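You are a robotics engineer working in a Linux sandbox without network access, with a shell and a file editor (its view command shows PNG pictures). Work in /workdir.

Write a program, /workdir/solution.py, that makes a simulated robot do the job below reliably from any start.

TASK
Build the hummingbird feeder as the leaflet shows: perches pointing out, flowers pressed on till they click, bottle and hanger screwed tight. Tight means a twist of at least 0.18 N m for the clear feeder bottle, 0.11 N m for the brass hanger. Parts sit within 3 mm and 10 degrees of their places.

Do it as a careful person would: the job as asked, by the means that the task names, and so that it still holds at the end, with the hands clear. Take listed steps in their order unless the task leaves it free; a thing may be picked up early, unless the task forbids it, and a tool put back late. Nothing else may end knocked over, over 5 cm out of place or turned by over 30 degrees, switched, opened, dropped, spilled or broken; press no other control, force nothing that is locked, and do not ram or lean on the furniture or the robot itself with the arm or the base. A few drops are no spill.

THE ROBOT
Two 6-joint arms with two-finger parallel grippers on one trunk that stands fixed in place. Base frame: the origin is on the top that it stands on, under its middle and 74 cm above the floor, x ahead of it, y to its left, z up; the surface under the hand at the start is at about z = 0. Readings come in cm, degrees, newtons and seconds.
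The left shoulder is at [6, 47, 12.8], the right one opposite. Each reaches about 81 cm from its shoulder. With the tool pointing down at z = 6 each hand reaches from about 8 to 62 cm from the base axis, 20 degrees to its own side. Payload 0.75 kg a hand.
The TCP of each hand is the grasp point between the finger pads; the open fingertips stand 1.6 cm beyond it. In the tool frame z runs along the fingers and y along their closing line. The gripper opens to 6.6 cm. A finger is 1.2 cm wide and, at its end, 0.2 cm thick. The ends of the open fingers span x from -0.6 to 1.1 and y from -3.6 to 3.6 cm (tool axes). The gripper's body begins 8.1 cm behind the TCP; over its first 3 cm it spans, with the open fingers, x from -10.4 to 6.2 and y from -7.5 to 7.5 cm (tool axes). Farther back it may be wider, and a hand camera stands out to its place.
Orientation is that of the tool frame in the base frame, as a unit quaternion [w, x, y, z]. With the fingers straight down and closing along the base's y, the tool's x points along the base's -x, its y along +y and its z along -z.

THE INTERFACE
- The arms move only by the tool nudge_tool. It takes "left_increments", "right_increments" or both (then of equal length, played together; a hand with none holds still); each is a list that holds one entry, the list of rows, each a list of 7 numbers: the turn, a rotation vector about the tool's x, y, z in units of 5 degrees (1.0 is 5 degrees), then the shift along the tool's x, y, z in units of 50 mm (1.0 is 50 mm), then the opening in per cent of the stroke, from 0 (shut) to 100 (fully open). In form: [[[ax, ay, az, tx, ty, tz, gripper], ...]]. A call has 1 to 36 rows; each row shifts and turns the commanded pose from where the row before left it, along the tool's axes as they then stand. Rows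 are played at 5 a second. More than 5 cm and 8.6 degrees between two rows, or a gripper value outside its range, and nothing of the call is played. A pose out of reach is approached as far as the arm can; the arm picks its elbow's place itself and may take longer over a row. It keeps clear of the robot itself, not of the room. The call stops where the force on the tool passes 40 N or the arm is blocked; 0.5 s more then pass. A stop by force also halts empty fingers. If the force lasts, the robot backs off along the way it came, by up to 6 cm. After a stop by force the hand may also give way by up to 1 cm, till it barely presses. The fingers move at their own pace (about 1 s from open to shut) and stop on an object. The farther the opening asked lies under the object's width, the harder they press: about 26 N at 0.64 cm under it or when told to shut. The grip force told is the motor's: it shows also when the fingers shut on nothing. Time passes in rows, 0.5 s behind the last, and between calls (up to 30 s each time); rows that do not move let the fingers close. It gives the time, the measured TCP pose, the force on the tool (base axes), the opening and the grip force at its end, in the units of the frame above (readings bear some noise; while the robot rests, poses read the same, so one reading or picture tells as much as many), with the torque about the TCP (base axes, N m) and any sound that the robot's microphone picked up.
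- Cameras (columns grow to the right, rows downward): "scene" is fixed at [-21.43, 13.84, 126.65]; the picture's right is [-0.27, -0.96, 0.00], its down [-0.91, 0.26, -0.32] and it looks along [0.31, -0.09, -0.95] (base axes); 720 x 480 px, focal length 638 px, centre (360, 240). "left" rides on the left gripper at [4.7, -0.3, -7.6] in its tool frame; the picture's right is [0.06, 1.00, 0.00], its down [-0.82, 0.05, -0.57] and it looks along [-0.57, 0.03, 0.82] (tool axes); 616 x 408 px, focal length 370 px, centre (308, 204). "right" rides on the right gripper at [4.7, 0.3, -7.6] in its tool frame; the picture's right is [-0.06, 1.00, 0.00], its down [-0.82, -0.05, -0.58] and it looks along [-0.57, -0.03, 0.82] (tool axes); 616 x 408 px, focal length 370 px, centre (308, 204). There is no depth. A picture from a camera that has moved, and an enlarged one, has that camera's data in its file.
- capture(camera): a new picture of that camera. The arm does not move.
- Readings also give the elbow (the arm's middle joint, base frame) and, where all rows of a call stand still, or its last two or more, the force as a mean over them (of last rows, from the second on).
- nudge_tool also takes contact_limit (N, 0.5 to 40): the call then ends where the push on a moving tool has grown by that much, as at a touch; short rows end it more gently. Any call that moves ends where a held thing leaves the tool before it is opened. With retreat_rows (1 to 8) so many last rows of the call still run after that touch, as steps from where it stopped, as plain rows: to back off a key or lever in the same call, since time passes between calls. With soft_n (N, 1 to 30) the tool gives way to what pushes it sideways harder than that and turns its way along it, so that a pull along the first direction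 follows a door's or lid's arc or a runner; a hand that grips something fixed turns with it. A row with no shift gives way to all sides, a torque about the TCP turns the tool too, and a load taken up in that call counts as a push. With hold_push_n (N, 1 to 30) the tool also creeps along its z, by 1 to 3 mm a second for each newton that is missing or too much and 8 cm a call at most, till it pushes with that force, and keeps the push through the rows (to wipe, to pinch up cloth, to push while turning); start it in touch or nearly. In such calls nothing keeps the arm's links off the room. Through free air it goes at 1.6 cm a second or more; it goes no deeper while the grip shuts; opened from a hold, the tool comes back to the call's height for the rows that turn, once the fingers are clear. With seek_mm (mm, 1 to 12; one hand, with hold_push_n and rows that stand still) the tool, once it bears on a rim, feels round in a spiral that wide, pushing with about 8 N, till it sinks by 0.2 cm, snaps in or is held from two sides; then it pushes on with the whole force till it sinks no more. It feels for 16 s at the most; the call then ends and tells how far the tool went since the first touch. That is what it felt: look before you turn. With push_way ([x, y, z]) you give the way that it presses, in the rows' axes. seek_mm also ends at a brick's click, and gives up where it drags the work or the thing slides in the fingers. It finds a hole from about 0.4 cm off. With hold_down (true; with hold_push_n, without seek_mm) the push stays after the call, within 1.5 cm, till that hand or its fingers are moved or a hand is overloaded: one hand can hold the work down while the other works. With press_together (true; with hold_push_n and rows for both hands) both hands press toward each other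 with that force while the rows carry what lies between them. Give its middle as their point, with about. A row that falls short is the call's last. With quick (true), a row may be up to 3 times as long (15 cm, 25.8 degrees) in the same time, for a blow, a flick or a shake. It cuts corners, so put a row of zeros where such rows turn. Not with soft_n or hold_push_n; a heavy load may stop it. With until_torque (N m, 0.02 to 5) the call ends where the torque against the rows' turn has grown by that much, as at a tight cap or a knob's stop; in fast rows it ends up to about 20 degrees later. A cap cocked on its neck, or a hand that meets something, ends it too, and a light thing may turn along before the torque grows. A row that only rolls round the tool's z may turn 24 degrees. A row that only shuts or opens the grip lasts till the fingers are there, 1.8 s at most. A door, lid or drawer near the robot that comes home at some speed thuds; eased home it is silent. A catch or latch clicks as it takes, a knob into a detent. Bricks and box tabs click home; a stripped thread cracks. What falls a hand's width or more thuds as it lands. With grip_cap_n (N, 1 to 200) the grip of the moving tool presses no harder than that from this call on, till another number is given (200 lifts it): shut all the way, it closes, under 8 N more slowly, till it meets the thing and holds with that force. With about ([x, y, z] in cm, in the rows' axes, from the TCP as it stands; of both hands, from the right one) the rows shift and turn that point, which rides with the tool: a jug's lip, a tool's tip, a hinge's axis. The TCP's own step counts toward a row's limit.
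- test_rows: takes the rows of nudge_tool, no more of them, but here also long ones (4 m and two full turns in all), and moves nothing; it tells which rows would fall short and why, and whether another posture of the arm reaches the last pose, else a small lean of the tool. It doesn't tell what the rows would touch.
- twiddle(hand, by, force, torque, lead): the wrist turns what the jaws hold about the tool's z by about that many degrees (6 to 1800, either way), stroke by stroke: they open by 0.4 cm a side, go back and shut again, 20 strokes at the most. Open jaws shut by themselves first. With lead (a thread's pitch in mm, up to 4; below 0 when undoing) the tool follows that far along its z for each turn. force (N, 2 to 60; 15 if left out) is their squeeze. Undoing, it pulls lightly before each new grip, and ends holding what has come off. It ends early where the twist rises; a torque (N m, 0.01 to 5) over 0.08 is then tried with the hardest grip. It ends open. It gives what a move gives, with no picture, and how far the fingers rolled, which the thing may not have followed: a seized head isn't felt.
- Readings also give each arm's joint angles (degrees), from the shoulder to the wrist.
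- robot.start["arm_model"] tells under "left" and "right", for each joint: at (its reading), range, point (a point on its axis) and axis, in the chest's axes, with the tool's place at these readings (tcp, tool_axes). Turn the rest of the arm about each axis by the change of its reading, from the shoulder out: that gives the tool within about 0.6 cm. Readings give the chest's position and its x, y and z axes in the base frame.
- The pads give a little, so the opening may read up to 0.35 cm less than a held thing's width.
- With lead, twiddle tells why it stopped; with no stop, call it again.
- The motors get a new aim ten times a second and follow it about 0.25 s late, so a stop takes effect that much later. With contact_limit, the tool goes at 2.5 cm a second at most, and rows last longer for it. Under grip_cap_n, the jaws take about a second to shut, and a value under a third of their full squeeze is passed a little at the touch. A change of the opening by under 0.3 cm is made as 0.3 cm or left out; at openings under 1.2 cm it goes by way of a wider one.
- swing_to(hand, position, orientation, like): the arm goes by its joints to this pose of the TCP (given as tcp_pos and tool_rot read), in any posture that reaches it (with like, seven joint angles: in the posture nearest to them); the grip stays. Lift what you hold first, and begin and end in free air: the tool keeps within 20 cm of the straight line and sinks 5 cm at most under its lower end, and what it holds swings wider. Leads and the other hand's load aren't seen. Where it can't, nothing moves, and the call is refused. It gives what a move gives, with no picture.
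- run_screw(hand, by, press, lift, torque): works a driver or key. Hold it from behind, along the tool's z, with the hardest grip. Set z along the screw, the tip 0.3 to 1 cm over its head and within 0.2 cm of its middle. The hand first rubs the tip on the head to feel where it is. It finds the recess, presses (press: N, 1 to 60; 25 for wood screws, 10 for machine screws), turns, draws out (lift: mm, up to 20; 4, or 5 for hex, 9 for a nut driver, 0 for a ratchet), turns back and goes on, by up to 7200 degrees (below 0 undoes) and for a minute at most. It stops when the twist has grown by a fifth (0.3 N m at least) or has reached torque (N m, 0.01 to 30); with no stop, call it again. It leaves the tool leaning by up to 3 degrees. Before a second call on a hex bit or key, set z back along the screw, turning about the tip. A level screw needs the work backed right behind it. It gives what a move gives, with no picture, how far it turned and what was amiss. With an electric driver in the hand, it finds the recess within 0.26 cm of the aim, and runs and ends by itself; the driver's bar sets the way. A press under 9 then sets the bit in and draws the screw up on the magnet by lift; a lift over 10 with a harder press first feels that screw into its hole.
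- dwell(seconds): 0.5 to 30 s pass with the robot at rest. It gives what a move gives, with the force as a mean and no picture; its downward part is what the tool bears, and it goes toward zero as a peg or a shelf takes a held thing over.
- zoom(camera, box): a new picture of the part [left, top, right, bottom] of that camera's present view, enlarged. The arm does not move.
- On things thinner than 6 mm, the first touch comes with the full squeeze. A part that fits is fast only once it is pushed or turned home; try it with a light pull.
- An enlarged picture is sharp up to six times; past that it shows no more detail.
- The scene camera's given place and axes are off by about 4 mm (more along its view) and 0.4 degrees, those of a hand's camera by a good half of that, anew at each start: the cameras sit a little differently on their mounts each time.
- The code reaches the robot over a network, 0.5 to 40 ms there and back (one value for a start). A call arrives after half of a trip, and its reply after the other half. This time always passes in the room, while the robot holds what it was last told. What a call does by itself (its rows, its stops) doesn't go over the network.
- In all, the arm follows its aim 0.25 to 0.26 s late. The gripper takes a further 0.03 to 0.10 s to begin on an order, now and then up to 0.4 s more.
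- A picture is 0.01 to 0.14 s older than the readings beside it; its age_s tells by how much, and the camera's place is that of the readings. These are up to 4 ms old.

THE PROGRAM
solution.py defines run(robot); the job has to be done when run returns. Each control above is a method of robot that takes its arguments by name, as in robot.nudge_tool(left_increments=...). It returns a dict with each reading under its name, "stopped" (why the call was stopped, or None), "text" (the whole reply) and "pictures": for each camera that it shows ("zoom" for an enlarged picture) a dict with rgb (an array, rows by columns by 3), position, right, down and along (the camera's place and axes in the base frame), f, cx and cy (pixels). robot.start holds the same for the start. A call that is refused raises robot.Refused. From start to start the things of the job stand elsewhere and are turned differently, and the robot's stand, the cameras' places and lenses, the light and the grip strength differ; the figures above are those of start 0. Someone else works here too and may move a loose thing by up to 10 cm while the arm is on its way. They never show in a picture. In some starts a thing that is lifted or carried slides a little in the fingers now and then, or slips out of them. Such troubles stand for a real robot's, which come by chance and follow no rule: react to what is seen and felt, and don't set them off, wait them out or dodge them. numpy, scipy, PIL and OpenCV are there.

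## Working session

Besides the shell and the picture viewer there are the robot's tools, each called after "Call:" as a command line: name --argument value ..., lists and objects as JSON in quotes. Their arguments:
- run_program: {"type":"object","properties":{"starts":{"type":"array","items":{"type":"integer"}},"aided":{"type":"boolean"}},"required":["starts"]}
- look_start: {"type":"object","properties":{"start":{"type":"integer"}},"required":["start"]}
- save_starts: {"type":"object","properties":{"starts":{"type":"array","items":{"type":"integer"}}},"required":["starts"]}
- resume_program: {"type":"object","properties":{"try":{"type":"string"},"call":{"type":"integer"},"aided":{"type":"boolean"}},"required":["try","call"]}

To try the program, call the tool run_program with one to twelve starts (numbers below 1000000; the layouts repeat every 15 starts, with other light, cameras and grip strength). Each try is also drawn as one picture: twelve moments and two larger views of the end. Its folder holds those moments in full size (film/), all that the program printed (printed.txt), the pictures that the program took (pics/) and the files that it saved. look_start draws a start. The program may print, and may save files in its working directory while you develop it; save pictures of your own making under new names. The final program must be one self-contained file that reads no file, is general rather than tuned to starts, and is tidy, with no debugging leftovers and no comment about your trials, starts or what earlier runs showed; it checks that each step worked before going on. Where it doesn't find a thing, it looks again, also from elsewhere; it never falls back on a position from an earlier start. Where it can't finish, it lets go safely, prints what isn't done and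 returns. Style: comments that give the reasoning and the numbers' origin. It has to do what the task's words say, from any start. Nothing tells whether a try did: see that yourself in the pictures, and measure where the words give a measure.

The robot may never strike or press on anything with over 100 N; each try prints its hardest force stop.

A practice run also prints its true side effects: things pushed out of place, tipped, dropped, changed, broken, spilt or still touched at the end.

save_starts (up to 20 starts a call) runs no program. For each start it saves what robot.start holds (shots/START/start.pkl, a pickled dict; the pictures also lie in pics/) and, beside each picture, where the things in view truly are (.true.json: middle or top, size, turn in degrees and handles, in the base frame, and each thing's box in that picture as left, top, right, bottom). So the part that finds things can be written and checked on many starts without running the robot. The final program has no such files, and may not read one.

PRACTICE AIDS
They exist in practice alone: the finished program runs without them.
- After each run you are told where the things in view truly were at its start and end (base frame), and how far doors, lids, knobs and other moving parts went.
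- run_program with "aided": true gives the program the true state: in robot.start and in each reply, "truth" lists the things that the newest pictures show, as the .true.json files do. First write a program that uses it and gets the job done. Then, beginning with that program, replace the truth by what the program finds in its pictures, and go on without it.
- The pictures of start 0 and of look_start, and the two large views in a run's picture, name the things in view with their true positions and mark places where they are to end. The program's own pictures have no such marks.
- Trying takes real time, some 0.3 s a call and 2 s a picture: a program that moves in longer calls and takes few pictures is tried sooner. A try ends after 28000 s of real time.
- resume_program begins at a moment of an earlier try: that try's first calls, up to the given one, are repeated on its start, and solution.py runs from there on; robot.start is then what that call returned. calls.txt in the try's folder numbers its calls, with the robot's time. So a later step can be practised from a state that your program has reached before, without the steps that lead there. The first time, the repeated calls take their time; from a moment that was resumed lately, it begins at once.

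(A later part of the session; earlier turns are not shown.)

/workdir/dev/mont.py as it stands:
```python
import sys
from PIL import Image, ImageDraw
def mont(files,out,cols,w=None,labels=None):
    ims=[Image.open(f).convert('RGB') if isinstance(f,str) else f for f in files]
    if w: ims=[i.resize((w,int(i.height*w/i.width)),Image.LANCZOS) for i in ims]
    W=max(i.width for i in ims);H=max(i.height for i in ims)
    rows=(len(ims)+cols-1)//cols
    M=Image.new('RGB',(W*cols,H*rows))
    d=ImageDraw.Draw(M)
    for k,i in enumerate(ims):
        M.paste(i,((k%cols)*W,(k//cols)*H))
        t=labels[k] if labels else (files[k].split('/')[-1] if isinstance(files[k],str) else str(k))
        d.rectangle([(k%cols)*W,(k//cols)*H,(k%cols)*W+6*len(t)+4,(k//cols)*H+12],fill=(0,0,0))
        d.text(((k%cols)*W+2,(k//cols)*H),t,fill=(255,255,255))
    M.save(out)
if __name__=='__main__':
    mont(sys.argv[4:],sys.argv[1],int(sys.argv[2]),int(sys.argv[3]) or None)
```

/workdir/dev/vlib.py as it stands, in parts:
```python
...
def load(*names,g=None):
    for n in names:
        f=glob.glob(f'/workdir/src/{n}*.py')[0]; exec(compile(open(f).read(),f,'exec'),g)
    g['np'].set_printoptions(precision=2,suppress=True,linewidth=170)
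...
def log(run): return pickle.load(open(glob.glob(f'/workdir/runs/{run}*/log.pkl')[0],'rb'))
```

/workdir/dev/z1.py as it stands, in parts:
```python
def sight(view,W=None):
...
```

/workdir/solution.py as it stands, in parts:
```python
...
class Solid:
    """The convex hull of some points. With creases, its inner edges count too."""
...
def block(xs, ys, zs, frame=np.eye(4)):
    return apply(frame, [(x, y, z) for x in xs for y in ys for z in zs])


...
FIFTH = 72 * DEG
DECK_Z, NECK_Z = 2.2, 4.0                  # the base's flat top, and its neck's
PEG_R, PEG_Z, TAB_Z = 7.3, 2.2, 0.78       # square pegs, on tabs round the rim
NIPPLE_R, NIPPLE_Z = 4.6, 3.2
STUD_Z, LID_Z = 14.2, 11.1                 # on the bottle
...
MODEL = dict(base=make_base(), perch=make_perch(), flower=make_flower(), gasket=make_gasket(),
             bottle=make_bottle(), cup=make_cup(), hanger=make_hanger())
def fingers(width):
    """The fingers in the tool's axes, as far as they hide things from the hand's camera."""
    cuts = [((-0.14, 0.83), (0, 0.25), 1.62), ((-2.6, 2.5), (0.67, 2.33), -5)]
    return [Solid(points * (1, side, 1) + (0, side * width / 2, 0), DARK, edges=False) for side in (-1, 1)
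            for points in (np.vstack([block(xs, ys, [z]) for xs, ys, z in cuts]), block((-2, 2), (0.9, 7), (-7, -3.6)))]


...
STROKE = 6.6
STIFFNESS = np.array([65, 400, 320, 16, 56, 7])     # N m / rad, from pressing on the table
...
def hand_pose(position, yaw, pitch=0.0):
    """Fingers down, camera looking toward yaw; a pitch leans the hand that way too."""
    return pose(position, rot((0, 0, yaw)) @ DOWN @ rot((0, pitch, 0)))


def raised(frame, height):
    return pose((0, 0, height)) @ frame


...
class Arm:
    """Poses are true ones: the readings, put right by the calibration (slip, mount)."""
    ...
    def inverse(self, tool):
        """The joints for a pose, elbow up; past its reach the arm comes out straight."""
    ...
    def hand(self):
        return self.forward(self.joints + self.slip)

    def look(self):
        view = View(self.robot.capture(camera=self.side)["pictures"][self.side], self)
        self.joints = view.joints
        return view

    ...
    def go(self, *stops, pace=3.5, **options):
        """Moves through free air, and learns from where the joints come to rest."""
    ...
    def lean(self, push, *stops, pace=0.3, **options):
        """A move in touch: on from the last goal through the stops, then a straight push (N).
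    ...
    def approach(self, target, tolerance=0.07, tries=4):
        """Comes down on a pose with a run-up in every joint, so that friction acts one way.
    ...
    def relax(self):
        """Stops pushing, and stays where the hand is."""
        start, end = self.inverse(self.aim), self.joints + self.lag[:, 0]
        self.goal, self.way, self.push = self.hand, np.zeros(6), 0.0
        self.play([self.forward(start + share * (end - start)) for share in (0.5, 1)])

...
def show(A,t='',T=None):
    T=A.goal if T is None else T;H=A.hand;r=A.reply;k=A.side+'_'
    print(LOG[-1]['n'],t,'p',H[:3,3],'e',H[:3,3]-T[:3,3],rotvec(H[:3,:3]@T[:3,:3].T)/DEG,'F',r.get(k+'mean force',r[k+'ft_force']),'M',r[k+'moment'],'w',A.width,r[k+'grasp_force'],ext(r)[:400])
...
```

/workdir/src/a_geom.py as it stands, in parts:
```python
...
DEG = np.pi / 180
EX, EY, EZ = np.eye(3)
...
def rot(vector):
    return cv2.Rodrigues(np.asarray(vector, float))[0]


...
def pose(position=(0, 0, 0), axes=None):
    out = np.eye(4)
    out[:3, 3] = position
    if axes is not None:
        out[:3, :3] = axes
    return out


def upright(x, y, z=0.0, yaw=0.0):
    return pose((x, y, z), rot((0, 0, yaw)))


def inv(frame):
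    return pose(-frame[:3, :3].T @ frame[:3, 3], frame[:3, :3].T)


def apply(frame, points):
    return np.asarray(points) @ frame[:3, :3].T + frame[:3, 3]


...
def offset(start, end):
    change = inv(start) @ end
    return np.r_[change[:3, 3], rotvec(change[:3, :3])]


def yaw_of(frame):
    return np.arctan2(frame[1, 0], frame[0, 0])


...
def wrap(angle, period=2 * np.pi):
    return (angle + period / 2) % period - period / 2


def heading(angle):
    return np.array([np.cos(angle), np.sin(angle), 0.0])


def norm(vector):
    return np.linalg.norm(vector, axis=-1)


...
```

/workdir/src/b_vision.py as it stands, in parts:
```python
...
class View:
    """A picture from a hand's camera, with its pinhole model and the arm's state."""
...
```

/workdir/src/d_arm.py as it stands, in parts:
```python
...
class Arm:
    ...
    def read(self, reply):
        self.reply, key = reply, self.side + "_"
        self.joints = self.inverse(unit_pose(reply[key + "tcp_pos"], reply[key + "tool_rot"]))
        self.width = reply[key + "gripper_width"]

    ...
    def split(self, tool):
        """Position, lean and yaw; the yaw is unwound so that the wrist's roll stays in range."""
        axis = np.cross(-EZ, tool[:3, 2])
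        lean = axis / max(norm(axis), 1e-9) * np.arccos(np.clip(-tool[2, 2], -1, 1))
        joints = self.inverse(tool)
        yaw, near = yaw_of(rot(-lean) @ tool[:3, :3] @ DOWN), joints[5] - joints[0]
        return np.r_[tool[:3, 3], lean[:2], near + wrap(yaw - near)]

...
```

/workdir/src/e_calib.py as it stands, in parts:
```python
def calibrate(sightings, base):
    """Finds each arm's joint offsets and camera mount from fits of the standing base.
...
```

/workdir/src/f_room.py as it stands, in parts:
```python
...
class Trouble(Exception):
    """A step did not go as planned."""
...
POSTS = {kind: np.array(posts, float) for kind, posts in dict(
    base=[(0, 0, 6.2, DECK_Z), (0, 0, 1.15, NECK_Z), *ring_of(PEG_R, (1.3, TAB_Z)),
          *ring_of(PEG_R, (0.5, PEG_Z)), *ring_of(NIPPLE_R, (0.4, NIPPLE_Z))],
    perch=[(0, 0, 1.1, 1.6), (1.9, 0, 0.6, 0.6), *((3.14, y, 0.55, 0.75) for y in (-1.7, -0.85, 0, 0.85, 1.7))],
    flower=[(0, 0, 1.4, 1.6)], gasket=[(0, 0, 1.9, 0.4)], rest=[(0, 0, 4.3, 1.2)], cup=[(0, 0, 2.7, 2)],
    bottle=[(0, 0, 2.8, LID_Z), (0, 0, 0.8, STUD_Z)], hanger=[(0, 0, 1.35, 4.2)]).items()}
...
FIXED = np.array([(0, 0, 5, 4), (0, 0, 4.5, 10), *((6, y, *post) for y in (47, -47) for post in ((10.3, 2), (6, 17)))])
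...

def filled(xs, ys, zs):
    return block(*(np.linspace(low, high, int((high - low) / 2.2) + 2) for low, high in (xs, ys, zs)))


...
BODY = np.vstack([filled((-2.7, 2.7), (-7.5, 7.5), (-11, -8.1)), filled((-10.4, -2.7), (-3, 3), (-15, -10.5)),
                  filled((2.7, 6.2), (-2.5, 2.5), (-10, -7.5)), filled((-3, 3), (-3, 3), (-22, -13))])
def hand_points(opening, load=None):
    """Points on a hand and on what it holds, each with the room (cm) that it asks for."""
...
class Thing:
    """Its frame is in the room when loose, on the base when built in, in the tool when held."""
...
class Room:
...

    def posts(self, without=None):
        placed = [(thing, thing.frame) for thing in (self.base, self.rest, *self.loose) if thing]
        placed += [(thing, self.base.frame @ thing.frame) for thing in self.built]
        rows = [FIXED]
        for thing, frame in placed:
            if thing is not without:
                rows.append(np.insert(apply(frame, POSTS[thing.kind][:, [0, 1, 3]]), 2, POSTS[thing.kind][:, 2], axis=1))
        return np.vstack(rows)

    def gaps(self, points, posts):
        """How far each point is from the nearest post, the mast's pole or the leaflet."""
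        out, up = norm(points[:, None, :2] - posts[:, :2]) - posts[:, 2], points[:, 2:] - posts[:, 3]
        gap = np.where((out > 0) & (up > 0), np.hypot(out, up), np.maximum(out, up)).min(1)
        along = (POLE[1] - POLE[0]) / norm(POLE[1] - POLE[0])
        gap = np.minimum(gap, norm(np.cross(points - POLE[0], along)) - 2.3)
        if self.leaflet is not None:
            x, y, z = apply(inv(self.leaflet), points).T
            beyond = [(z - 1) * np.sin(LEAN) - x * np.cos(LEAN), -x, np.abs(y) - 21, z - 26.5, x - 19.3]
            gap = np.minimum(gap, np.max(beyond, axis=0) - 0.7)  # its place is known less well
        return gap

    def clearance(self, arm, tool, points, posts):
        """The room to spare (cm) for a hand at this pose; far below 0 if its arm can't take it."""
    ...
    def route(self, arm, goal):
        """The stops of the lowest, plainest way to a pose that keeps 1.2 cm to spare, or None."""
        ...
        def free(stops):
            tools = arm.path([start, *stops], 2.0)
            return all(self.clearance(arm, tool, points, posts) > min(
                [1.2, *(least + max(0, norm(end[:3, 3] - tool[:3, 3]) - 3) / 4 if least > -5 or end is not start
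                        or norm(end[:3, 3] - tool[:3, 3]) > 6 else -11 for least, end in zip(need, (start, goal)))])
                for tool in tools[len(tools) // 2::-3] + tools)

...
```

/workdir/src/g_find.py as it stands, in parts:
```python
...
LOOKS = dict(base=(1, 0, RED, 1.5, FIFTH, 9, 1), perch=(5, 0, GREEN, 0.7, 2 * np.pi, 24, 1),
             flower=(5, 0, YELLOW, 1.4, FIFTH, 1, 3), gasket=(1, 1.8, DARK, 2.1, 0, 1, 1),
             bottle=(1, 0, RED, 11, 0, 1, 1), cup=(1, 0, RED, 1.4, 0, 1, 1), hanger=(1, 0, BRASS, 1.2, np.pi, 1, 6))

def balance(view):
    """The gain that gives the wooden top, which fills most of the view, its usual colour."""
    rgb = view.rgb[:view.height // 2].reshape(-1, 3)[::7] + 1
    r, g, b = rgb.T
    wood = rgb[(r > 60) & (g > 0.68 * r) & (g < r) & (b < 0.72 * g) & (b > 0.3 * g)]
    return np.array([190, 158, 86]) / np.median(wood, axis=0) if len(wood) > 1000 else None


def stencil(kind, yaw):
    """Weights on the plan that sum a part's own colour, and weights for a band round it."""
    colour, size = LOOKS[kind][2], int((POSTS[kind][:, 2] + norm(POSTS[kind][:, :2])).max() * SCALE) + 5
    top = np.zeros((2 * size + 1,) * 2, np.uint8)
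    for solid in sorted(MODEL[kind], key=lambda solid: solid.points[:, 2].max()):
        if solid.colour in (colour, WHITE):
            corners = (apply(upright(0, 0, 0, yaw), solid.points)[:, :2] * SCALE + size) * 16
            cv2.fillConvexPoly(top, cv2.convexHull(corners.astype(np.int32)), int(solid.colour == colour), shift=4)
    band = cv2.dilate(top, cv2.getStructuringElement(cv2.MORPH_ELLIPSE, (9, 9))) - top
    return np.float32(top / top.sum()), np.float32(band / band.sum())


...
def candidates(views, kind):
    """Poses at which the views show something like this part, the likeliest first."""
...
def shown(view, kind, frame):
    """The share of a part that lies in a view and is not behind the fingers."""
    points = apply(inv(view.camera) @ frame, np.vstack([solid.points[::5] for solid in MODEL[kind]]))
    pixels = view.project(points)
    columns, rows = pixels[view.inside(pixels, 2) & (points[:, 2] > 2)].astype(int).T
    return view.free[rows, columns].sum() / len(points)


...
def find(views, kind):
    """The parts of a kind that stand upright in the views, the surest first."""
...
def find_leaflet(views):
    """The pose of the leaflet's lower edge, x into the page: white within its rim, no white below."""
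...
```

```bash
cd /workdir; cat > dev/olib.py <<'E'
from vlib import *
import types,time,json
def setup(g,run,start):
    load('a','b','c','d','e','f','g',g=g)
    L=pickle.load(open(f'/workdir/runs/{run}_start{start}/log.pkl','rb'))
    rob=types.SimpleNamespace(start=L[0]['r'])
    return L,{s:g['Arm'](rob,s) for s in('left','right')}
E
cat > dev/o1.py <<'E'
from olib import *
exec(open('/workdir/dev/z1.py').read().split('def run')[0])
run=sys.argv[1]
for start in sys.argv[2:]:
    L,arms=setup(globals(),run,start);views=[];S=[];W=None;T={}
    for e in L:
        for t in e['r'].get('truth',[]): T[(t['name'].split()[-1],tuple(t['centre']))]=t
        if e.get('tag')=='survey':
            A=arms[e['kw']['camera']];p=e['r']['pictures'][A.side]
            if not any(v.arm is A for v in views): A.gain=balance(View(p,A))
            v=View(p,A);views.append(v);f=sight(v,W)
            if f:
                S.append((A,v.joints,f))
                if W is None: W=upright(*f.place[:2,3],0,yaw_of(f.place))
    W,res=calibrate(S,W);t0=time.time()
    F=find_leaflet(views);print(start,'leaflet',F is not None and (apply(F,(9.65,0,0)),yaw_of(F)/DEG-90),[(t['centre'],t['yaw']) for k,t in T.items() if k[0]=='leaflet'],'%.1fs'%(time.time()-t0))
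    for kind in LOOKS:
        t0=time.time();out=[]
        for f in find(views,kind):
            p=apply(f.place,(1.35 if kind=='perch' else 0,0,0));ts=[t for k,t in T.items() if k[0]==kind]
            if not ts: out.append('?');continue
            t=min(ts,key=lambda t:norm(p[:2]-t['centre'][:2]));per=LOOKS[kind][4]
            out.append('q%.2f d%.2f a%.0f'%(f.quality,norm(p[:2]-t['centre'][:2]),wrap(yaw_of(f.place)-t['yaw']*DEG,per)/DEG if per else 0))
        print('  ',kind,len(candidates(views,kind)),out,'%.1fs'%(time.time()-t0))
mont([Image.fromarray(np.clip(v.rgb*(.5+.5*v.free[...,None]),0,255).astype(np.uint8)) for v in views],'/workdir/dev/m1.png',4,315)
E
cd dev; python o1.py 019 8 13 0
```

```text
8 leaflet (array([-16.2 ,  -2.22,   0.  ]), np.float64(-268.70000000000005)) [([-16.6, -5.2, 13.3], 92.0)] 1.6s
   base 1 ['q0.79 d0.71 a-18'] 0.7s
   perch 8 ['q0.99 d0.46 a-1', 'q0.98 d0.51 a-0', 'q0.97 d0.34 a-0', 'q0.93 d0.33 a-0', 'q0.87 d0.48 a-0'] 1.5s
   flower 7 ['q0.77 d0.43 a-0', 'q0.72 d0.39 a1', 'q0.70 d0.45 a-3', 'q0.70 d0.33 a2', 'q0.61 d0.32 a2'] 0.7s
   gasket 4 ['q0.98 d0.04 a0'] 0.4s
   bottle 4 ['q0.88 d0.09 a0'] 0.5s
   cup 4 ['q0.97 d0.05 a0'] 0.4s
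   hanger 4 ['q0.93 d0.11 a-3'] 0.9s
13 leaflet (array([45.5 ,  3.67,  0.  ]), np.float64(-100.0)) [([45.4, 3.5, 13.3], -100.0)] 1.3s
   base 1 ['q0.89 d0.77 a-19'] 0.6s
   perch 8 ['q0.98 d0.38 a-0', 'q0.95 d0.42 a0', 'q0.91 d0.40 a0', 'q0.90 d0.44 a0', 'q0.82 d0.42 a-1'] 1.7s
   flower 6 ['q0.84 d0.44 a4', 'q0.82 d0.41 a-2', 'q0.78 d0.42 a-3', 'q0.78 d0.39 a2', 'q0.66 d0.33 a2'] 0.8s
   gasket 4 ['q0.85 d0.15 a0'] 0.4s
   bottle 4 ['q0.99 d0.15 a0'] 0.4s
   cup 4 ['q0.78 d0.26 a0'] 0.5s
   hanger 4 ['q0.77 d0.03 a1'] 0.9s
0 leaflet (array([43.87, 14.79,  0.  ]), np.float64(-85.3)) [([43.6, 15.5, 13.3], -85.0)] 1.7s
   base 2 ['q0.91 d0.65 a-19'] 0.7s
   perch 8 ['q0.94 d0.41 a-1', 'q0.91 d0.44 a-1', 'q0.89 d0.57 a-0', 'q0.88 d0.57 a-1', 'q0.85 d0.52 a-1'] 1.4s
   flower 7 ['q0.83 d0.27 a1', 'q0.76 d0.33 a0', 'q0.74 d0.44 a-3', 'q0.74 d0.47 a-2', 'q0.74 d0.57 a-0'] 0.6s
   gasket 4 ['q0.97 d0.21 a0'] 0.3s
   bottle 4 ['q0.97 d0.34 a0'] 0.3s
   cup 4 ['q0.99 d0.38 a0'] 0.4s
   hanger 4 ['q0.84 d0.63 a1'] 0.9s
```

View /workdir/dev/m1.png

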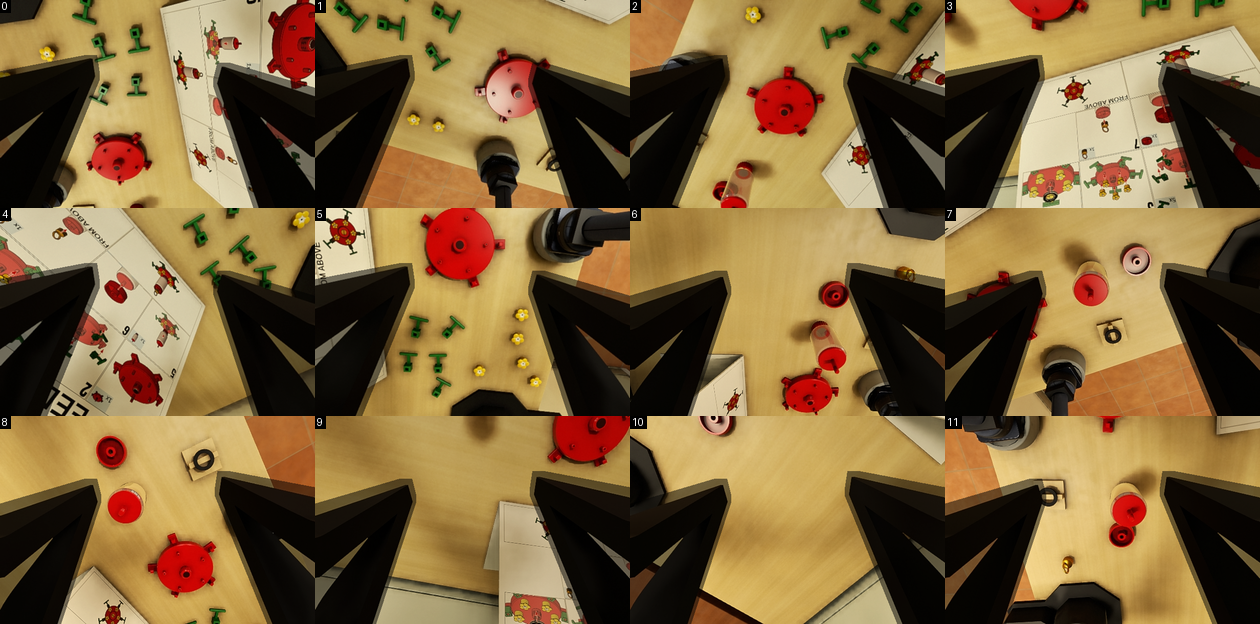

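```bash
cd /workdir; cat > src/h_hands.py <<'E'


# ----------------------------------------------------------------------------
# Getting about, getting to know the table, and taking and leaving things.
# ----------------------------------------------------------------------------

Grip = namedtuple("Grip", "on_part on_pad opening squeeze width pitches")

# Where the pads close, as (x, z) on the part and in the tool; the opening before,
# the squeeze (N), the width read after, and the hand's pitches, the best first.
# What is screwed in lies on the tool's axis, so that the last joint alone turns it.
GRIPS = dict(base=Grip((0, 3.2), (0.3, 1.0), 4.0, 200, 2.11, (0,)),
             perch=Grip((0, 1.2), (0.3, 1.14), 3.6, 200, 1.52, (10, 20, 0, -10, 30, -20)),
             flower=Grip((0.27, 1.45), (0.1, 0.75), 4.4, 200, 2.45, (10, 20, 0, 30, -10)),
             gasket=Grip((0, 0.2), (0.3, 1.38), 5.4, 3, 3.4, (0, 10, -10)),
             bottle=Grip((0, 10), (0, 0.42), STROKE, 200, 5.45, (0,)),
             cup=Grip((0, 1.5), (0.2, 0.82), STROKE, 10, 5.21, (0, 10, -10, 20)),
             hanger=Grip((0, 0.9), (0, 1.17), 4.0, 200, 2.25, (0,)))
FEEDER_R = 11.1  # to the ends of the perches' bars


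def grip_pose(kind, pitch, yaw=0.0):
    """The tool's pose in a part's axes."""
    (x, z), (pad_x, pad_z) = GRIPS[kind][:2]
    return upright(0, 0, 0, yaw) @ hand_pose((x, 0, z), 0, pitch * DEG) @ pose((-pad_x, 0, -pad_z))


def turns_of(kind, frame):
    """The poses in which a part looks the same; twelve for a round one."""
    period = LOOKS[kind][4] or 30 * DEG
    return [frame @ upright(0, 0, 0, k * period) for k in range(round(2 * np.pi / period))]


def flat(frame, height=0.0):
    return upright(*frame[:2, 3], height, yaw_of(frame))


class Worker:
    def __init__(self, robot):
        self.arms, self.room, self.busy = [Arm(robot, side) for side in ("left", "right")], Room(), None

    def move(self, arm, *stops, **options):
        if not arm.go(*stops, **options):
            raise Trouble(f"the {arm.side} arm was stopped: {arm.reply['stopped'] or 'out of reach'}")

    def travel(self, arm, goal):
        """Takes a hand to a pose by a free way. One arm works at a time; the other is parked."""
        if self.busy not in (None, arm):
            self.park(self.busy)
        self.busy, stops = arm, self.room.route(arm, goal)
        if stops is None:
            raise Trouble(f"there is no free way for the {arm.side} arm")
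        self.move(arm, *stops)

    def park(self, arm):
        self.travel(arm, hand_pose((30, 47 * arm.sign, 30), 0))
        self.busy = None

    def effort(self, arm, tool, points, posts, limit=56):
        """How awkward a pose is (inf: not to be had): stretched, cramped, or with the wrist wound up."""
        reach = norm((tool[:3, 3] - arm.length * tool[:3, 2] - arm.shoulder)[:2])
        if reach > limit or min(self.room.clearance(arm, raised(tool, up), points, posts) for up in (0, 2.5, 5)) < 0:
            return np.inf
        body = self.room.clearance(arm, tool, points[:len(BODY)], posts)
        return 0.3 * max(0, reach - 44) + max(0, 2 - body) + (arm.inverse(tool)[5] / np.pi) ** 2

    def view_of(self, point, distance, arm=None, yaws=np.arange(12) * 30 * DEG, pitch=15, roll=0):
        """A picture from this far, with the point in its upper half, which the fingers leave free."""
        options, points, posts = [], hand_points(STROKE), self.room.posts()
        for one in [arm] if arm else self.arms:
            for yaw, farther in product(yaws, (0, 5, 10)):
                tool = hand_pose((0, 0, 0), yaw, pitch * DEG) @ pose(axes=rot((roll * DEG, 0, 0)))
                tool[:3, 3] = point - apply(tool, one.mount[:3, 3] + (distance + farther) * np.array([-0.33, 0, 0.94]))
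                if self.room.clearance(one, tool, points, posts) > 1:
                    turn = abs(one.inverse(tool)[5] - one.joints[5])
                    options.append((self.effort(one, tool, points, posts) + turn + farther / 2 + 2 * (one is not self.busy),
                                    one, tool))
        for effort, one, tool in sorted(options, key=lambda option: option[0])[:3]:
            one.opening = STROKE
            if effort < np.inf and self.room.route(one, tool):
                self.travel(one, tool)
                return one.look()
        return None

    def overview(self):
        """Pictures of the whole table, with the fingertips above the leaflet's top at 26.5 cm."""
        for arm in self.arms:
            arm.opening = STROKE
            self.move(arm, raised(arm.hand, max(0, 29 - arm.hand[2, 3])), hand_pose((30, 47 * arm.sign, 30), 0))
        views = []
        for arm in self.arms:
            for x, y, yaw, pitch in ((30, 32, -100, 10), (24, 18, -160, 10), (12, 16, -60, 15),
                                     (26, 14, -15, 5), (32, 20, 50, 10), (16, 8, 95, 15)):
                self.move(arm, hand_pose((x, y * arm.sign, 29.5), yaw * arm.sign * DEG, pitch * DEG), pace=4.2)
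                views.append(arm.look())
            self.move(arm, hand_pose((30, 47 * arm.sign, 30), 0), pace=4.2)
            balance([view for view in views if view.arm is arm])
        return views

    def get_bearings(self):
        """Calibrates both arms on the base, first from high up, then from near; finds all things."""
        room, views, sightings = self.room, self.overview(), []

        def note(view, spread):
            fits = [locate(view, "base", frame, spread, turns=3, reaches=(16, 12, 8, 5, 3, 2.5, 2.5))
                    for frame in candidates([view], "base")[:2] if shown(view, "base", frame) > 0.6]
            for fit in sorted(fits, key=lambda fit: -fit.quality)[:1]:
                if fit.quality > 0.5:
                    room.base = room.base or Thing("base", flat(fit.place))
                    same = min(turns_of("base", fit.place), key=lambda frame: norm(offset(frame, room.base.frame)[3:]))
                    sightings.append((view.arm, view.joints, locate(view, "base", same, spread, reaches=(3, 2.5))))

        room.base = None
        for view in views:
            note(view, (2, 2, 2, 5, 5, 8))  # the hands truly lie up to 6 degrees off their readings
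        if len(sightings) < 2:
            raise Trouble("the feeder's base is not to be seen")
        room.base.frame = calibrate(sightings, room.base.frame)[0]
        room.leaflet = find_leaflet(views)
        self.take_stock(views)
        for arm in self.arms:
            bearing = np.arctan2(*(room.base.frame[:3, 3] - arm.shoulder)[1::-1])
            for turn, pitch, roll in ((130, 5, -8), (65, 20, 8), (0, -5, 0), (-65, 20, -8), (-130, 5, 8)):
                view = self.view_of(room.base.frame[:3, 3], 21, arm, [bearing + arm.sign * turn * DEG], pitch, roll)
                if view:
                    views.append(view)
                    note(view, (1, 1, 1, 2, 2, 8))
        room.base.frame, misfits = calibrate(sightings, room.base.frame)
        # Six numbers that each miss by one deviation make a misfit of 2.4.
        if any(sum(misfit < 4 for misfit, seen in zip(misfits, sightings) if seen[0] is arm) < 4 for arm in self.arms):
            raise Trouble("the pictures of the base do not agree")
        room.leaflet = find_leaflet(views)
        self.take_stock(views)

    def take_stock(self, views, kinds=tuple(LOOKS)[1:]):
        """Puts what the views show in the place of the loose parts that they ought to show."""
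        room = self.room
        for kind in kinds:
            built = [room.base.frame @ thing.frame for thing in room.built if thing.kind == kind]
            seen = [flat(fit.place, LOOKS[kind][1]) for fit in find(views, kind)
                    if norm(fit.place[:2, 3] - room.base.frame[:2, 3]) > 6.5
                    and all(norm(fit.place[:2, 3] - frame[:2, 3]) > 2 for frame in built)]
            unseen = [thing.frame for thing in room.loose if thing.kind == kind
                      and all(shown(view, kind, thing.frame) < 0.9 for view in views)
                      and all(norm(thing.frame[:2, 3] - frame[:2, 3]) > 2 for frame in seen)]
            room.loose = [thing for thing in room.loose if thing.kind != kind]
            room.loose += [Thing(kind, frame) for frame in (seen + unseen)[:LOOKS[kind][0] - len(built)]]
            if kind == "gasket" and seen:
                room.rest = Thing("rest", flat(seen[0]))

    def count(self, kind):
        return sum(thing.kind == kind for thing in self.room.loose + self.room.built)

    def search(self, kind, near):
        """Looks for a missing part round where it was last, from two sides, then all over the table."""
        views = []
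        for yaws in (np.arange(6) * 30 * DEG, np.arange(6, 12) * 30 * DEG):
            views += filter(None, [self.view_of(near * (1, 1, 0), 34, yaws=yaws, pitch=20)])
            if views:
                self.take_stock(views, [kind])
            if self.count(kind) == LOOKS[kind][0]:
                return
        if self.busy:
            self.park(self.busy)
        self.take_stock(self.overview())

    def see_base(self, view, spread=0.2, held=()):
        """Finds the base anew in a picture, near where it was. False if it isn't there."""
        room = self.room
        kind = "feeder" if any(thing.kind == "bottle" for thing in room.built) else "base"
        others = [*held, *((thing.kind, room.base.frame @ thing.frame) for thing in room.built if thing.kind != "bottle")]
        for wide, reaches in ((spread, (8, 5, 3, 2.5)), (0.8, (24, 16, 10, 6, 3, 2.5))):
            fit = locate(view, kind, flat(room.base.frame), (wide, wide, 0.08, 0.2, 0.2, 7 * wide), others, reaches=reaches)
            if fit.quality > 0.55:
                room.base.frame = fit.place
                return True
        return False

    def refind_base(self):
        room = self.room
        for yaws in (np.arange(12) * 30 * DEG, np.arange(6) * 30 * DEG, np.arange(6, 12) * 30 * DEG):
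            view, last = self.view_of(room.base.frame[:3, 3], 32, yaws=yaws), room.base.frame
            for frame in [last, *candidates([view], "base")[:2]] if view else ():
                room.base.frame = min(turns_of("base", frame), key=lambda other: norm(offset(other, last)[3:]))
                if self.see_base(view):
                    return
            room.base.frame = last
        raise Trouble("the base is not to be found")

    def take(self, arm, thing, grip):
        """Picks up a loose part with the tool at this pose in the part's axes."""
        kind, room = thing.kind, self.room
        arm.opening = GRIPS[kind].opening
        self.travel(arm, raised(thing.frame @ grip, 5))
        fit = locate(arm.look(), kind, thing.frame, (0.6, 0.6, 0.08, 0.2, 0.2, 6 if LOOKS[kind][4] else 0.01),
                     reaches=(24, 16, 10, 6, 3, 2.5))
        if fit.quality < 0.55:
            room.loose.remove(thing)
            self.move(arm, raised(arm.hand, 3))
            self.search(kind, thing.frame[:3, 3])
            raise Trouble(f"the {kind} is no longer where it was")
        thing.frame = flat(fit.place, fit.place[2, 3])
        self.move(arm, raised(thing.frame @ grip, 2.2))
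        if not arm.approach(thing.frame @ grip, 0.15, 2):
            raise Trouble(f"the hand met something on its way to the {kind}")
        self.close(arm, kind)
        room.loose.remove(thing)
        held = inv(arm.hand) @ thing.frame
        arm.load = Thing(kind, pose(held[:3, 3] * (1, 0, 1), inv(grip)[:3, :3]))  # the jaws centre and square it
        arm.taken = arm.load.frame
        self.move(arm, raised(arm.goal, 3), pace=1.5)

    def close(self, arm, kind):
        # The rubber ring is held by the jaws' place alone, so that it stays round.
        arm.grip(GRIPS[kind].width if kind == "gasket" else 0, GRIPS[kind].squeeze)
        if abs(arm.width - GRIPS[kind].width) > 0.35:
            raise Trouble(f"the fingers missed the {kind}")

    def see_load(self, arm, view):
        """Finds how the held part sits in the fingers, and whether it has slid there."""
        kind, eye = arm.load.kind, view.camera @ inv(arm.mount)
        turn = 1.5 if LOOKS[kind][4] else 0.01
        fit = locate(view, kind, eye @ arm.taken, (0.1, 0.04, 0.05, 0.7, 1.2, turn), reaches=(8, 5, 3, 2.5))
        slid = locate(view, kind, eye @ arm.taken, (0.5, 0.05, 0.5, 1, 8, turn), reaches=(24, 16, 10, 6, 3, 2.5))
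        if slid.quality > fit.quality + 0.12:
            fit, arm.taken = slid, inv(eye) @ slid.place
        if fit.quality < 0.3:
            raise Trouble(f"the {kind} is not seen in the fingers")
        arm.load.frame = inv(eye) @ fit.place
        return fit.place

    def let_go(self, arm, lift=5):
        """Opens the fingers without a load on them, and lifts them clear. Returns the part's pose."""
        load, frame = arm.load, arm.hand @ arm.load.frame
        arm.relax()
        arm.grip(GRIPS[load.kind].opening, 200)
        arm.load = None
        self.move(arm, raised(arm.hand, lift), pace=2)
        return frame

    def put_down(self, arm, frame):
        kind, goal = arm.load.kind, frame @ inv(arm.load.frame)
        self.travel(arm, raised(goal, 3))
        self.move(arm, raised(goal, 0.3), pace=1)
        arm.lean(2, goal)
        self.room.loose.append(Thing(kind, flat(self.let_go(arm), frame[2, 3])))

    def free_spots(self, kind, near, lane=()):
        """Upright poses with 4 cm of bare table round the part, away from the feeder; nearest first."""
        spots = block(np.arange(8, 33, 2), np.arange(-34, 35, 2), [0.5])
        feeder = [(*point[:2], FEEDER_R, 3) for point in (self.room.base.frame[:3, 3], *lane)]
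        spots = spots[self.room.gaps(spots, np.vstack([self.room.posts(), feeder])) > (4 if kind == "perch" else 2.8) + 3]
        return [upright(x, y, 0, k * 45 * DEG) for x, y, _ in spots[np.argsort(norm(spots - near))][::2] for k in range(8)]

    def shift(self, thing, user, lane=()):
        """Moves a loose part to a free spot where the arm that needs it can take it well."""
        kind, posts = thing.kind, self.room.posts(thing)
        points = hand_points(GRIPS[kind].opening)
        takes = [(self.effort(arm, thing.frame @ grip, points, posts) + abs(pitch) / 10, arm, grip)
                 for arm in self.arms for pitch in (0, 15, -15, 30) for yaw in np.arange(4) * 90 * DEG
                 for grip in [grip_pose(kind, pitch, yaw)]]
        effort, arm, grip = min(takes, key=lambda take: take[0])
        usual = grip_pose(kind, GRIPS[kind].pitches[0])
        for spot in self.free_spots(kind, thing.frame[:3, 3], lane) if effort < np.inf else ():
            if self.effort(user, spot @ usual, points, posts) < 1.5 and self.effort(arm, spot @ grip, points, posts) < 3:
                self.take(arm, thing, grip)
                self.see_load(arm, arm.look())
                return self.put_down(arm, spot)
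        raise Trouble(f"the {kind} is out of reach")

    def shift_base(self, goal):
        """Lifts the base by its neck, just off the table, and sets it down at this pose."""
        room, points = self.room, hand_points(GRIPS["base"].opening)
        start = flat(room.base.frame)
        change = np.r_[goal[:2, 3] - start[:2, 3], 0, wrap(yaw_of(goal) - yaw_of(start))]
        way = [upright(*(np.r_[start[:3, 3], yaw_of(start)] + share * change)) for share in np.linspace(0, 1, 9)]
        options, posts = [], room.posts(room.base)
        posts = posts[norm(posts[:, :2] - start[:2, 3]) > FEEDER_R - 0.5]  # what is built in rides along
        for arm, yaw in product(self.arms, np.arange(24) * 15 * DEG):
            tools = [frame @ grip_pose("base", 0, yaw) for frame in way]
            if np.abs(np.diff([arm.inverse(tool)[5] for tool in tools])).max() < np.pi:
                options.append((max(self.effort(arm, tool, points, posts, 58) for tool in tools) + (arm is not self.busy),
                                arm, grip_pose("base", 0, yaw)))
        effort, arm, grip = min(options, key=lambda option: option[0])
        if effort == np.inf:
            raise Trouble("the base can't be taken by its neck")
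        arm.opening = GRIPS["base"].opening
        self.travel(arm, raised(start @ grip, 5))
        if not self.see_base(arm.look()):
            raise Trouble("the base is no longer where it was")
        start = flat(room.base.frame)
        self.move(arm, raised(start @ grip, 2.2))
        arm.approach(start @ grip, 0.15, 2)
        self.close(arm, "base")
        arm.load = Thing("base", inv(arm.hand) @ start)
        try:
            self.move(arm, *(raised(frame @ grip, 0.6) for frame in (start, *way[1:])), pace=2)
            self.move(arm, raised(goal @ grip, 0.05), pace=0.5)
        finally:
            room.base.frame = flat(self.let_go(arm))
        if not self.see_base(arm.look()):
            self.refind_base()

    def make_room(self, arm):
        """Brings the base within easy reach of an arm, with room all round for the perches."""
        room, here = self.room, flat(self.room.base.frame)
        fixed = np.vstack([FIXED, *([(*room.rest.frame[:2, 3], 4.3, 2)] if room.rest else [])])
        loose = [thing for thing in room.loose if thing.kind != "gasket"]

        def lane(spot):
            return np.linspace(here[:3, 3], spot, 6) + EZ / 2

        def spare(spot, posts):
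            """The room to spare at the end; on the way there may be as little as there is now."""
            gaps = room.gaps(lane(spot), posts) - FEEDER_R
            return min(gaps[-1], gaps.min() if gaps.min() < gaps[0] - 0.1 else np.inf)

        def in_way(spot):
            return [thing for thing, posts in zip(loose, own) if spare(spot, posts) < 0.4]

        own = [posts_of(thing.kind, thing.frame) for thing in loose]
        spots = [spot for spot in here[:3, 3] + block(np.arange(-6, 7), np.arange(-14, 15), [0]) if spare(spot, fixed) > 0.4]
        # The weights are in the same coin as effort(): a move costs 1, a part to clear away 3.
        spot = min(spots, default=here[:3, 3], key=lambda spot: (
            0.5 * max(0, norm((spot - arm.shoulder)[:2]) - 46) + max(0, 1.5 - spare(spot, fixed)) + 3 * len(in_way(spot))
            + 0.1 * norm(spot - here[:3, 3]) + (norm(spot - here[:3, 3]) > 0)))
        for thing in in_way(spot):
            self.shift(thing, arm, lane(spot))
        if norm(spot - here[:3, 3]) > 0:
            self.shift_base(upright(*spot, yaw_of(here)))
E
cat > src/i_job.py <<'E'


# ----------------------------------------------------------------------------
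# The job, in the leaflet's order.
# ----------------------------------------------------------------------------

BOTTLE_Z = DECK_Z + 0.4  # on the gasket
MODEL["feeder"] = MODEL["base"] + [Solid(solid.points + BOTTLE_Z * EZ, solid.colour) for solid in MODEL["bottle"]]

# Each part's seats on the base, and the height of the tip that it goes over.
# The leaflet draws each flower with a petal 18 degrees off its peg's line.
SEATS = dict(perch=([upright(*PEG_R * heading(k * FIFTH)[:2], TAB_Z, k * FIFTH) for k in range(5)], PEG_Z),
             flower=([upright(*NIPPLE_R * heading(k * FIFTH)[:2], DECK_Z, 18 * DEG) for k in range(5)], NIPPLE_Z),
             gasket=([upright(0, 0, DECK_Z)], NECK_Z), bottle=([upright(0, 0, BOTTLE_Z)], NECK_Z),
             cup=([upright(0, 0, BOTTLE_Z + LID_Z + 0.1)], BOTTLE_Z + STUD_Z),
             hanger=([upright(0, 0, BOTTLE_Z + LID_Z + 2.1)], BOTTLE_Z + STUD_Z))

# The twist to reach (N m; the task's figure times 1.6, plus the wrist's friction), the
# push (N) that keeps the feeder from turning on the table meanwhile, and a stroke's turn.
SCREWS = dict(bottle=(0.32, 18, 300 * DEG), hanger=(0.2, 13, 180 * DEG))


class Builder(Worker):
    def free_seats(self, kind):
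        return [seat for seat in SEATS[kind][0] if all(
            thing.kind != kind or norm(thing.frame[:2, 3] - seat[:2, 3]) > 1 for thing in self.room.built)]

    def seat_efforts(self, arm, kind, grip, base):
        """For each free seat, the effort and the pose of its handiest turn."""
        points, posts, out = hand_points(GRIPS[kind].opening), self.room.posts(base=base), []
        for seat in self.free_seats(kind):
            # With the camera over the base's middle, a picture shows the part and its seat together.
            outward = seat[:3, 3] * (1, 1, 0) / max(norm(seat[:2, 3]), 1)
            out.append(min(((self.effort(arm, base @ turned @ grip, points, posts, 52.5)
                             + 1.5 * (norm(outward) - turned[:3, 0] @ outward), turned)
                            for turned in turns_of(kind, seat)), key=lambda option: option[0]))
        return out

    def choose(self, kind):
        """The easiest arm, part, grip and seat; or None, after making the base or a part handier."""
        room, points, takes, plans = self.room, hand_points(GRIPS[kind].opening), [], []
        things = [thing for thing in room.loose if thing.kind == kind]
        user = min(self.arms, key=lambda arm: norm(room.base.frame[:3, 3] - arm.shoulder))
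        for arm, (rank, pitch) in product(self.arms, enumerate(GRIPS[kind].pitches)):
            grip = grip_pose(kind, pitch)
            effort, thing, frame = min(((self.effort(arm, frame @ grip, points, room.posts(thing)), thing, frame)
                                        for thing in things for frame in turns_of(kind, thing.frame)),
                                       key=lambda option: option[0])
            if effort < np.inf:
                takes.append((effort + 0.6 * rank, arm, grip))
                plans += [(takes[-1][0] + more + 2 * (arm is not self.busy), arm, thing, frame, grip, seat)
                          for more, seat in self.seat_efforts(arm, kind, grip, room.base.frame) if more < np.inf]
        if plans:
            _, arm, thing, thing.frame, grip, seat = min(plans, key=lambda plan: plan[0])
            return arm, thing, grip, seat
        if takes and len(SEATS[kind][0]) > 1:
            _, arm, grip = min(takes, key=lambda take: take[0])
            here = flat(room.base.frame)
            gains = {turn: sum(1 / (3 + effort) for effort, _ in
                               self.seat_efforts(arm, kind, grip, here @ upright(0, 0, 0, turn * DEG))) * (1 - abs(turn) / 900)
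                     for turn in range(-150, 151, 15)}
            if max(gains.values()) > 0:
                return self.shift_base(here @ upright(0, 0, 0, max(gains, key=gains.get) * DEG))
        return self.shift(things[0], user)

    def see_both(self, arm, seat):
        """One picture of the held part and the base. Returns how far (cm) the part is beside its seat."""
        view = arm.look()
        place = self.see_load(arm, view)
        if not self.see_base(view, held=[(arm.load.kind, place)]):
            raise Trouble("the base is no longer where it was")
        return norm(offset(self.room.base.frame @ seat, place)[:2])

    def enter(self, arm, seat):
        """Lines the held part up by sight and starts it over its peg. Returns the hand's pose at the seat."""
        def goal():
            return flat(self.room.base.frame, self.room.base.frame[2, 3]) @ seat @ inv(arm.load.frame)

        kind = arm.load.kind
        entry = SEATS[kind][1] - seat[2, 3]
        self.travel(arm, raised(goal(), entry + 2.5))
        self.see_both(arm, seat)
        for _ in range(3):
            # The parts go on with 0.13 cm of error and no more; the arm repeats to about 0.06 cm.
            for allowed in (0.07, 0.09, 0.11, 0.13):
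                if not arm.approach(raised(goal(), entry + 0.35), 0.06):
                    raise Trouble(f"the {kind} met something above its seat")
                if self.see_both(arm, seat) < allowed:
                    break
            home = arm.goal.copy()
            home[2, 3] = goal()[2, 3]
            # Half a centimetre on, a part that has missed bears about 10 N and lags behind.
            if arm.lean(0, raised(home, entry - 0.55)) and arm.hand[2, 3] - arm.goal[2, 3] < 0.3:
                return home
            arm.relax()
            self.move(arm, raised(arm.hand, 1.2), pace=1)
            self.see_both(arm, seat)
        raise Trouble(f"the {kind} will not go on")

    def press(self, arm, home):
        """Presses a flower till it clicks: at about 12 N; past 20 N it slides in the fingers."""
        for push, stops in ((4, [home]), (10, []), (15, []), (20, [])):
            arm.lean(push, *stops)
            if "heard" in arm.reply["text"]:
                return True
        return False

    def twist(self, arm):
        """The torque (N m) with which the last joint's spring drives a screw in."""
        return STIFFNESS[5] * wrap(arm.joints - arm.inverse(arm.aim))[5]

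    def screw(self, arm, seat):
        """Turns the held part home in strokes, till the twist is reached."""
        kind, room = arm.load.kind, self.room
        wanted, push, stroke = SCREWS[kind]
        held = grip_pose(kind, 0)
        for _ in range(12):
            arm.lean(6)
            turned, room_left = 0.0, min(stroke, arm.joints[5] - arm.range[0, 5] - 5 * DEG)
            while turned < room_left - DEG and self.twist(arm) < wanted:
                snug = self.twist(arm) > 0.11
                if snug and arm.push < push:
                    arm.lean(push)
                angle = min(3 * DEG if snug else 20 * DEG, room_left - turned)
                turned += angle
                if not arm.roll(angle):
                    raise Trouble(f"the {kind} can't be turned")
            tight, frame = self.twist(arm) >= wanted, arm.hand @ inv(held)
            arm.relax()
            if tight:
                return
            arm.grip(GRIPS[kind].opening)
            most = arm.range[1, 5] - 8 * DEG - arm.joints[5]
            back = most if kind == "bottle" else np.pi * (most // np.pi)
            arm.roll(-back)
            view = arm.look()
            fit = locate(view, kind, flat(frame, frame[2, 3]), (0.2, 0.2, 0.3, 0.3, 0.3, 10 if kind == "hanger" else 0.01))
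            self.see_base(view, 0.4, held=[(kind, fit.place)])
            goal = flat(arm.hand @ inv(held), frame[2, 3])
            goal[:2, 3] = fit.place[:2, 3]
            arm.approach(goal @ held, 0.1, 2)
            self.close(arm, kind)
        raise Trouble(f"the {kind} does not get tight")

    def add(self, kind):
        """Fetches one part and builds it in."""
        room = self.room
        if not any(thing.kind == kind for thing in room.loose):
            self.search(kind, room.base.frame[:3, 3])
            if not any(thing.kind == kind for thing in room.loose):
                raise Trouble(f"no {kind} is to be found")
        plan = self.choose(kind)
        if plan is None:
            return
        arm, thing, grip, seat = plan
        self.take(arm, thing, grip)
        self.see_load(arm, arm.look())
        home = self.enter(arm, seat)
        if kind == "flower":
            if not self.press(arm, home):
                raise Trouble("the flower did not click")
        elif kind in SCREWS:
            self.screw(arm, seat)
        else:
            arm.lean(0 if kind == "gasket" else 4, raised(home, 0.1 * (kind == "gasket")), pace=0.5)
        self.let_go(arm)
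        view = arm.look()
        fit = locate(view, kind, room.base.frame @ seat, (0.2, 0.2, 0.3, 1, 1, 5 if LOOKS[kind][4] else 0.01))
        self.see_base(view, held=[(kind, fit.place)])
        room.built.append(Thing(kind, seat))

    def recover(self):
        arm = self.busy
        if arm and arm.load:
            raise Trouble("holding")
        if arm:
            arm.grip(STROKE)
            arm.go(raised(arm.hand, 4))

    def build(self):
        self.get_bearings()
        for kind in SEATS:
            if kind in ("perch", "gasket"):
                group = [thing.frame[:3, 3] for thing in self.room.loose if (thing.kind in ("perch", "flower")) == (kind == "perch")]
                self.make_room(min(self.arms, key=lambda arm: norm(np.mean(group, axis=0) - arm.shoulder)))
            troubles = 0
            while self.free_seats(kind):
                try:
                    self.add(kind)
                except Trouble as trouble:
                    print(trouble)
                    troubles += 1
                    if troubles > 3:
                        raise
                    self.recover()
        self.park(self.busy)


def run(robot):
    Builder(robot).build()
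E
python - <<'E'
p='/workdir/src/a_geom.py';s=open(p).read()
s="from collections import namedtuple\nfrom itertools import product\n\n"+s
open(p,'w').write(s)
p='/workdir/src/f_room.py';s=open(p).read()
a=s.index('    def posts(self');b=s.index('    def gaps(')
s=s[:a]+'''    def posts(self, without=None, base=None):
        """The posts of all things but one; with base, as if the feeder stood at that pose."""
        base = self.base.frame if base is None else base
        placed = [(self.base, base), *((thing, base @ thing.frame) for thing in self.built),
                  *((thing, thing.frame) for thing in (self.rest, *self.loose) if thing)]
        return np.vstack([FIXED, *(posts_of(thing.kind, frame) for thing, frame in placed if thing is not without)])

'''+s[b:]
s=s.replace('''def filled(''','''def posts_of(kind, frame):
    return np.insert(apply(frame, POSTS[kind][:, [0, 1, 3]]), 2, POSTS[kind][:, 2], axis=1)


def filled(''').replace("np.abs(y) - 21,","np.abs(y) - 22,")
open(p,'w').write(s)
p='/workdir/src/g_find.py';s=open(p).read()
a=s.index('def balance');b=s.index('def stencil')
s=s[:a]+'''def balance(views):
    """Sets one camera's gain so that the wooden top, which fills most views, has its usual colour."""
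    rgb = np.vstack([view.rgb[:view.height // 2].reshape(-1, 3)[::23] for view in views]) + 1
    r, g, b = rgb.T
    wood = rgb[(r > 50) & (g > 0.68 * r) & (g < r) & (b < 0.72 * g) & (b > 0.3 * g)]
    gain = np.float32([190, 158, 86] / np.median(wood, axis=0) if len(wood) > 1000 else np.ones(3))
    views[0].arm.gain = views[0].arm.gain * gain
    for view in views:
        view.rgb *= gain


'''+s[b:]
open(p,'w').write(s)
E
cat > dev/trace.py <<'E'

# ---- dev tracing (not part of the final program)
import pickle,time,traceback
np.set_printoptions(precision=2, suppress=True, linewidth=200)
LOG=[];TXT=[]
def say(*a): TXT.append('%d %s'%(LOG[-1]['n'],' '.join(str(x) for x in a)))
class Spy:
    def __init__(s,r): s.r=r;s.start=r.start;s.Refused=r.Refused;s.n=0;LOG.append(dict(n=0,call='start',kw={},r=r.start))
    def __getattr__(s,name):
        def f(**kw):
            s.n+=1;out=getattr(s.r,name)(**kw)
            LOG.append(dict(n=s.n,call=name,kw=kw,r=out))
            if name!='capture' and (out['stopped'] or 'heard' in out['text'] or 'out of reach' in out['text'] or 'short' in out['text']): say('   !!',out['stopped'],ext(out)[:300])
            return out
        return f
def ext(r): return ' | '.join(l for l in r['text'].split('\n') if not l.startswith(('left_','right_','chest','time','left joints','right joints')))
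def o6(a,b): return offset(a,b)*[10,10,10,57.3,57.3,57.3]
DEPTH=[0]
_locate=locate
def locate(view,kind,frame,spread,others=(),*a,**k):
    f=_locate(view,kind,frame,spread,others,*a,**k)
    if not DEPTH[0]:
        say('      fit',kind,'q%.2f'%f.quality,o6(frame,f.place).round(1))
        LOG[view.n].setdefault('fits',[]).append((kind,f.frame,[(n,inv(view.camera)@p) for n,p in others],inv(view.camera)@frame,spread,f.quality))
    return f
_find=find
def find(views,kind):
    DEPTH[0]+=1
    try: out=_find(views,kind)
    finally: DEPTH[0]-=1
    say('   find',kind,' '.join('(%.1f %.1f q%.2f)'%(*f.place[:2,3],f.quality) for f in out));return out
_cal=calibrate
def calibrate(S,b):
    out=_cal(S,b);say('calib',out[1].round(1),out[0][:2,3],[(a.slip/DEG).round(1) for a in {s[0].side:s[0] for s in S}.values()]);return out
def wrapm(cls,name,pre=None,post=None):
    f=getattr(cls,name)
    def g(self,*a,**k):
        if pre: pre(self,*a,**k)
        out=f(self,*a,**k)
        if post: post(self,out,*a,**k)
        return out
    setattr(cls,name,g)
def st(A):
    r=A.reply;k=A.side+'_';return 'p%s e%s F%s w%.2f'%(A.hand[:3,3].round(1),((A.hand[:3,3]-A.goal[:3,3])*10).round(1),np.array(r.get(k+'mean force',r[k+'ft_force'])),A.width)
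def _look(A,v):
    v.n=len(LOG)-1;LOG[-1].update(state=dict(slip=A.slip.copy(),mount=A.mount.copy(),gain=A.gain.copy(),width=A.width))
wrapm(Arm,'look',post=_look)
wrapm(Arm,'approach',pre=lambda A,*a,**k:setattr(A,'n0',len(LOG)),post=lambda A,o,*a,**k:say('    approach x%d'%(len(LOG)-A.n0),st(A)))
wrapm(Arm,'lean',post=lambda A,o,p,*a,**k:say('    lean',p,st(A)))
wrapm(Arm,'grip',post=lambda A,o,p,*a,**k:say('    grip',p,'w',A.width,A.reply[A.side+'_grasp_force']))
wrapm(Arm,'roll',post=lambda A,o,p,*a,**k:say('    roll %.0f tw %.3f M %.2f'%(p/DEG,STIFFNESS[5]*wrap(A.joints-A.inverse(A.aim))[5],A.reply[A.side+'_moment'][2]),st(A)))
wrapm(Worker,'travel',post=lambda s,o,A,g:say('   travel',A.side,st(A),'yaw %.0f'%(A.split(g)[5]/DEG)))
wrapm(Worker,'take',pre=lambda s,A,t,g:say(' TAKE',t.kind,A.side,t.frame[:2,3],'pitch %.0f'%(np.arcsin(g[2,0])/DEG)))
wrapm(Worker,'shift',pre=lambda s,t,*a:say('SHIFT',t.kind))
wrapm(Worker,'shift_base',pre=lambda s,g:say('SHIFT BASE',o6(flat(s.room.base.frame),g),g[:2,3]))
wrapm(Worker,'search',pre=lambda s,*a:say('SEARCH',*a))
wrapm(Worker,'see_load',post=lambda s,o,A,v:say('     load vs taken',o6(A.taken,A.load.frame).round(1)))
wrapm(Builder,'see_both',post=lambda s,o,*a:say('     miss %.2f'%o))
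wrapm(Builder,'add',pre=lambda s,k:say('ADD',k,'cpu %.0f'%time.process_time()))
wrapm(Builder,'recover',pre=lambda s,*a:say('RECOVER'))
_print=print
def print(*a): say('PRINT',*a);_print(LOG[-1]['n'],*a)
_run=run
def run(robot):
    try: _run(Spy(robot))
    except Exception: say(traceback.format_exc());_print(traceback.format_exc()[-500:])
    finally:
        say('END cpu %.0f'%time.process_time());open('trace.txt','w').write('\n'.join(TXT)+'\n')
        for e in LOG[1:]:
            for p in e['r'].get('pictures',{}).values(): p['rgb']=cv2.imencode('.png',p['rgb'])[1]
        pickle.dump(LOG,open('log.pkl','wb'))
E
cat > dev/mk.sh <<'E'
#!/bin/sh
# dev build (with tracing): dev/mk.sh [extra.py]; final build: dev/mk.sh final
cd /workdir
if [ "$1" = final ]; then cat src/[a-z]_*.py > solution.py; else cat src/[a-z]_*.py "$@" dev/trace.py > solution.py; fi
python3 -c "import solution"
E
dev/mk.sh
```

```text
(no output)
```

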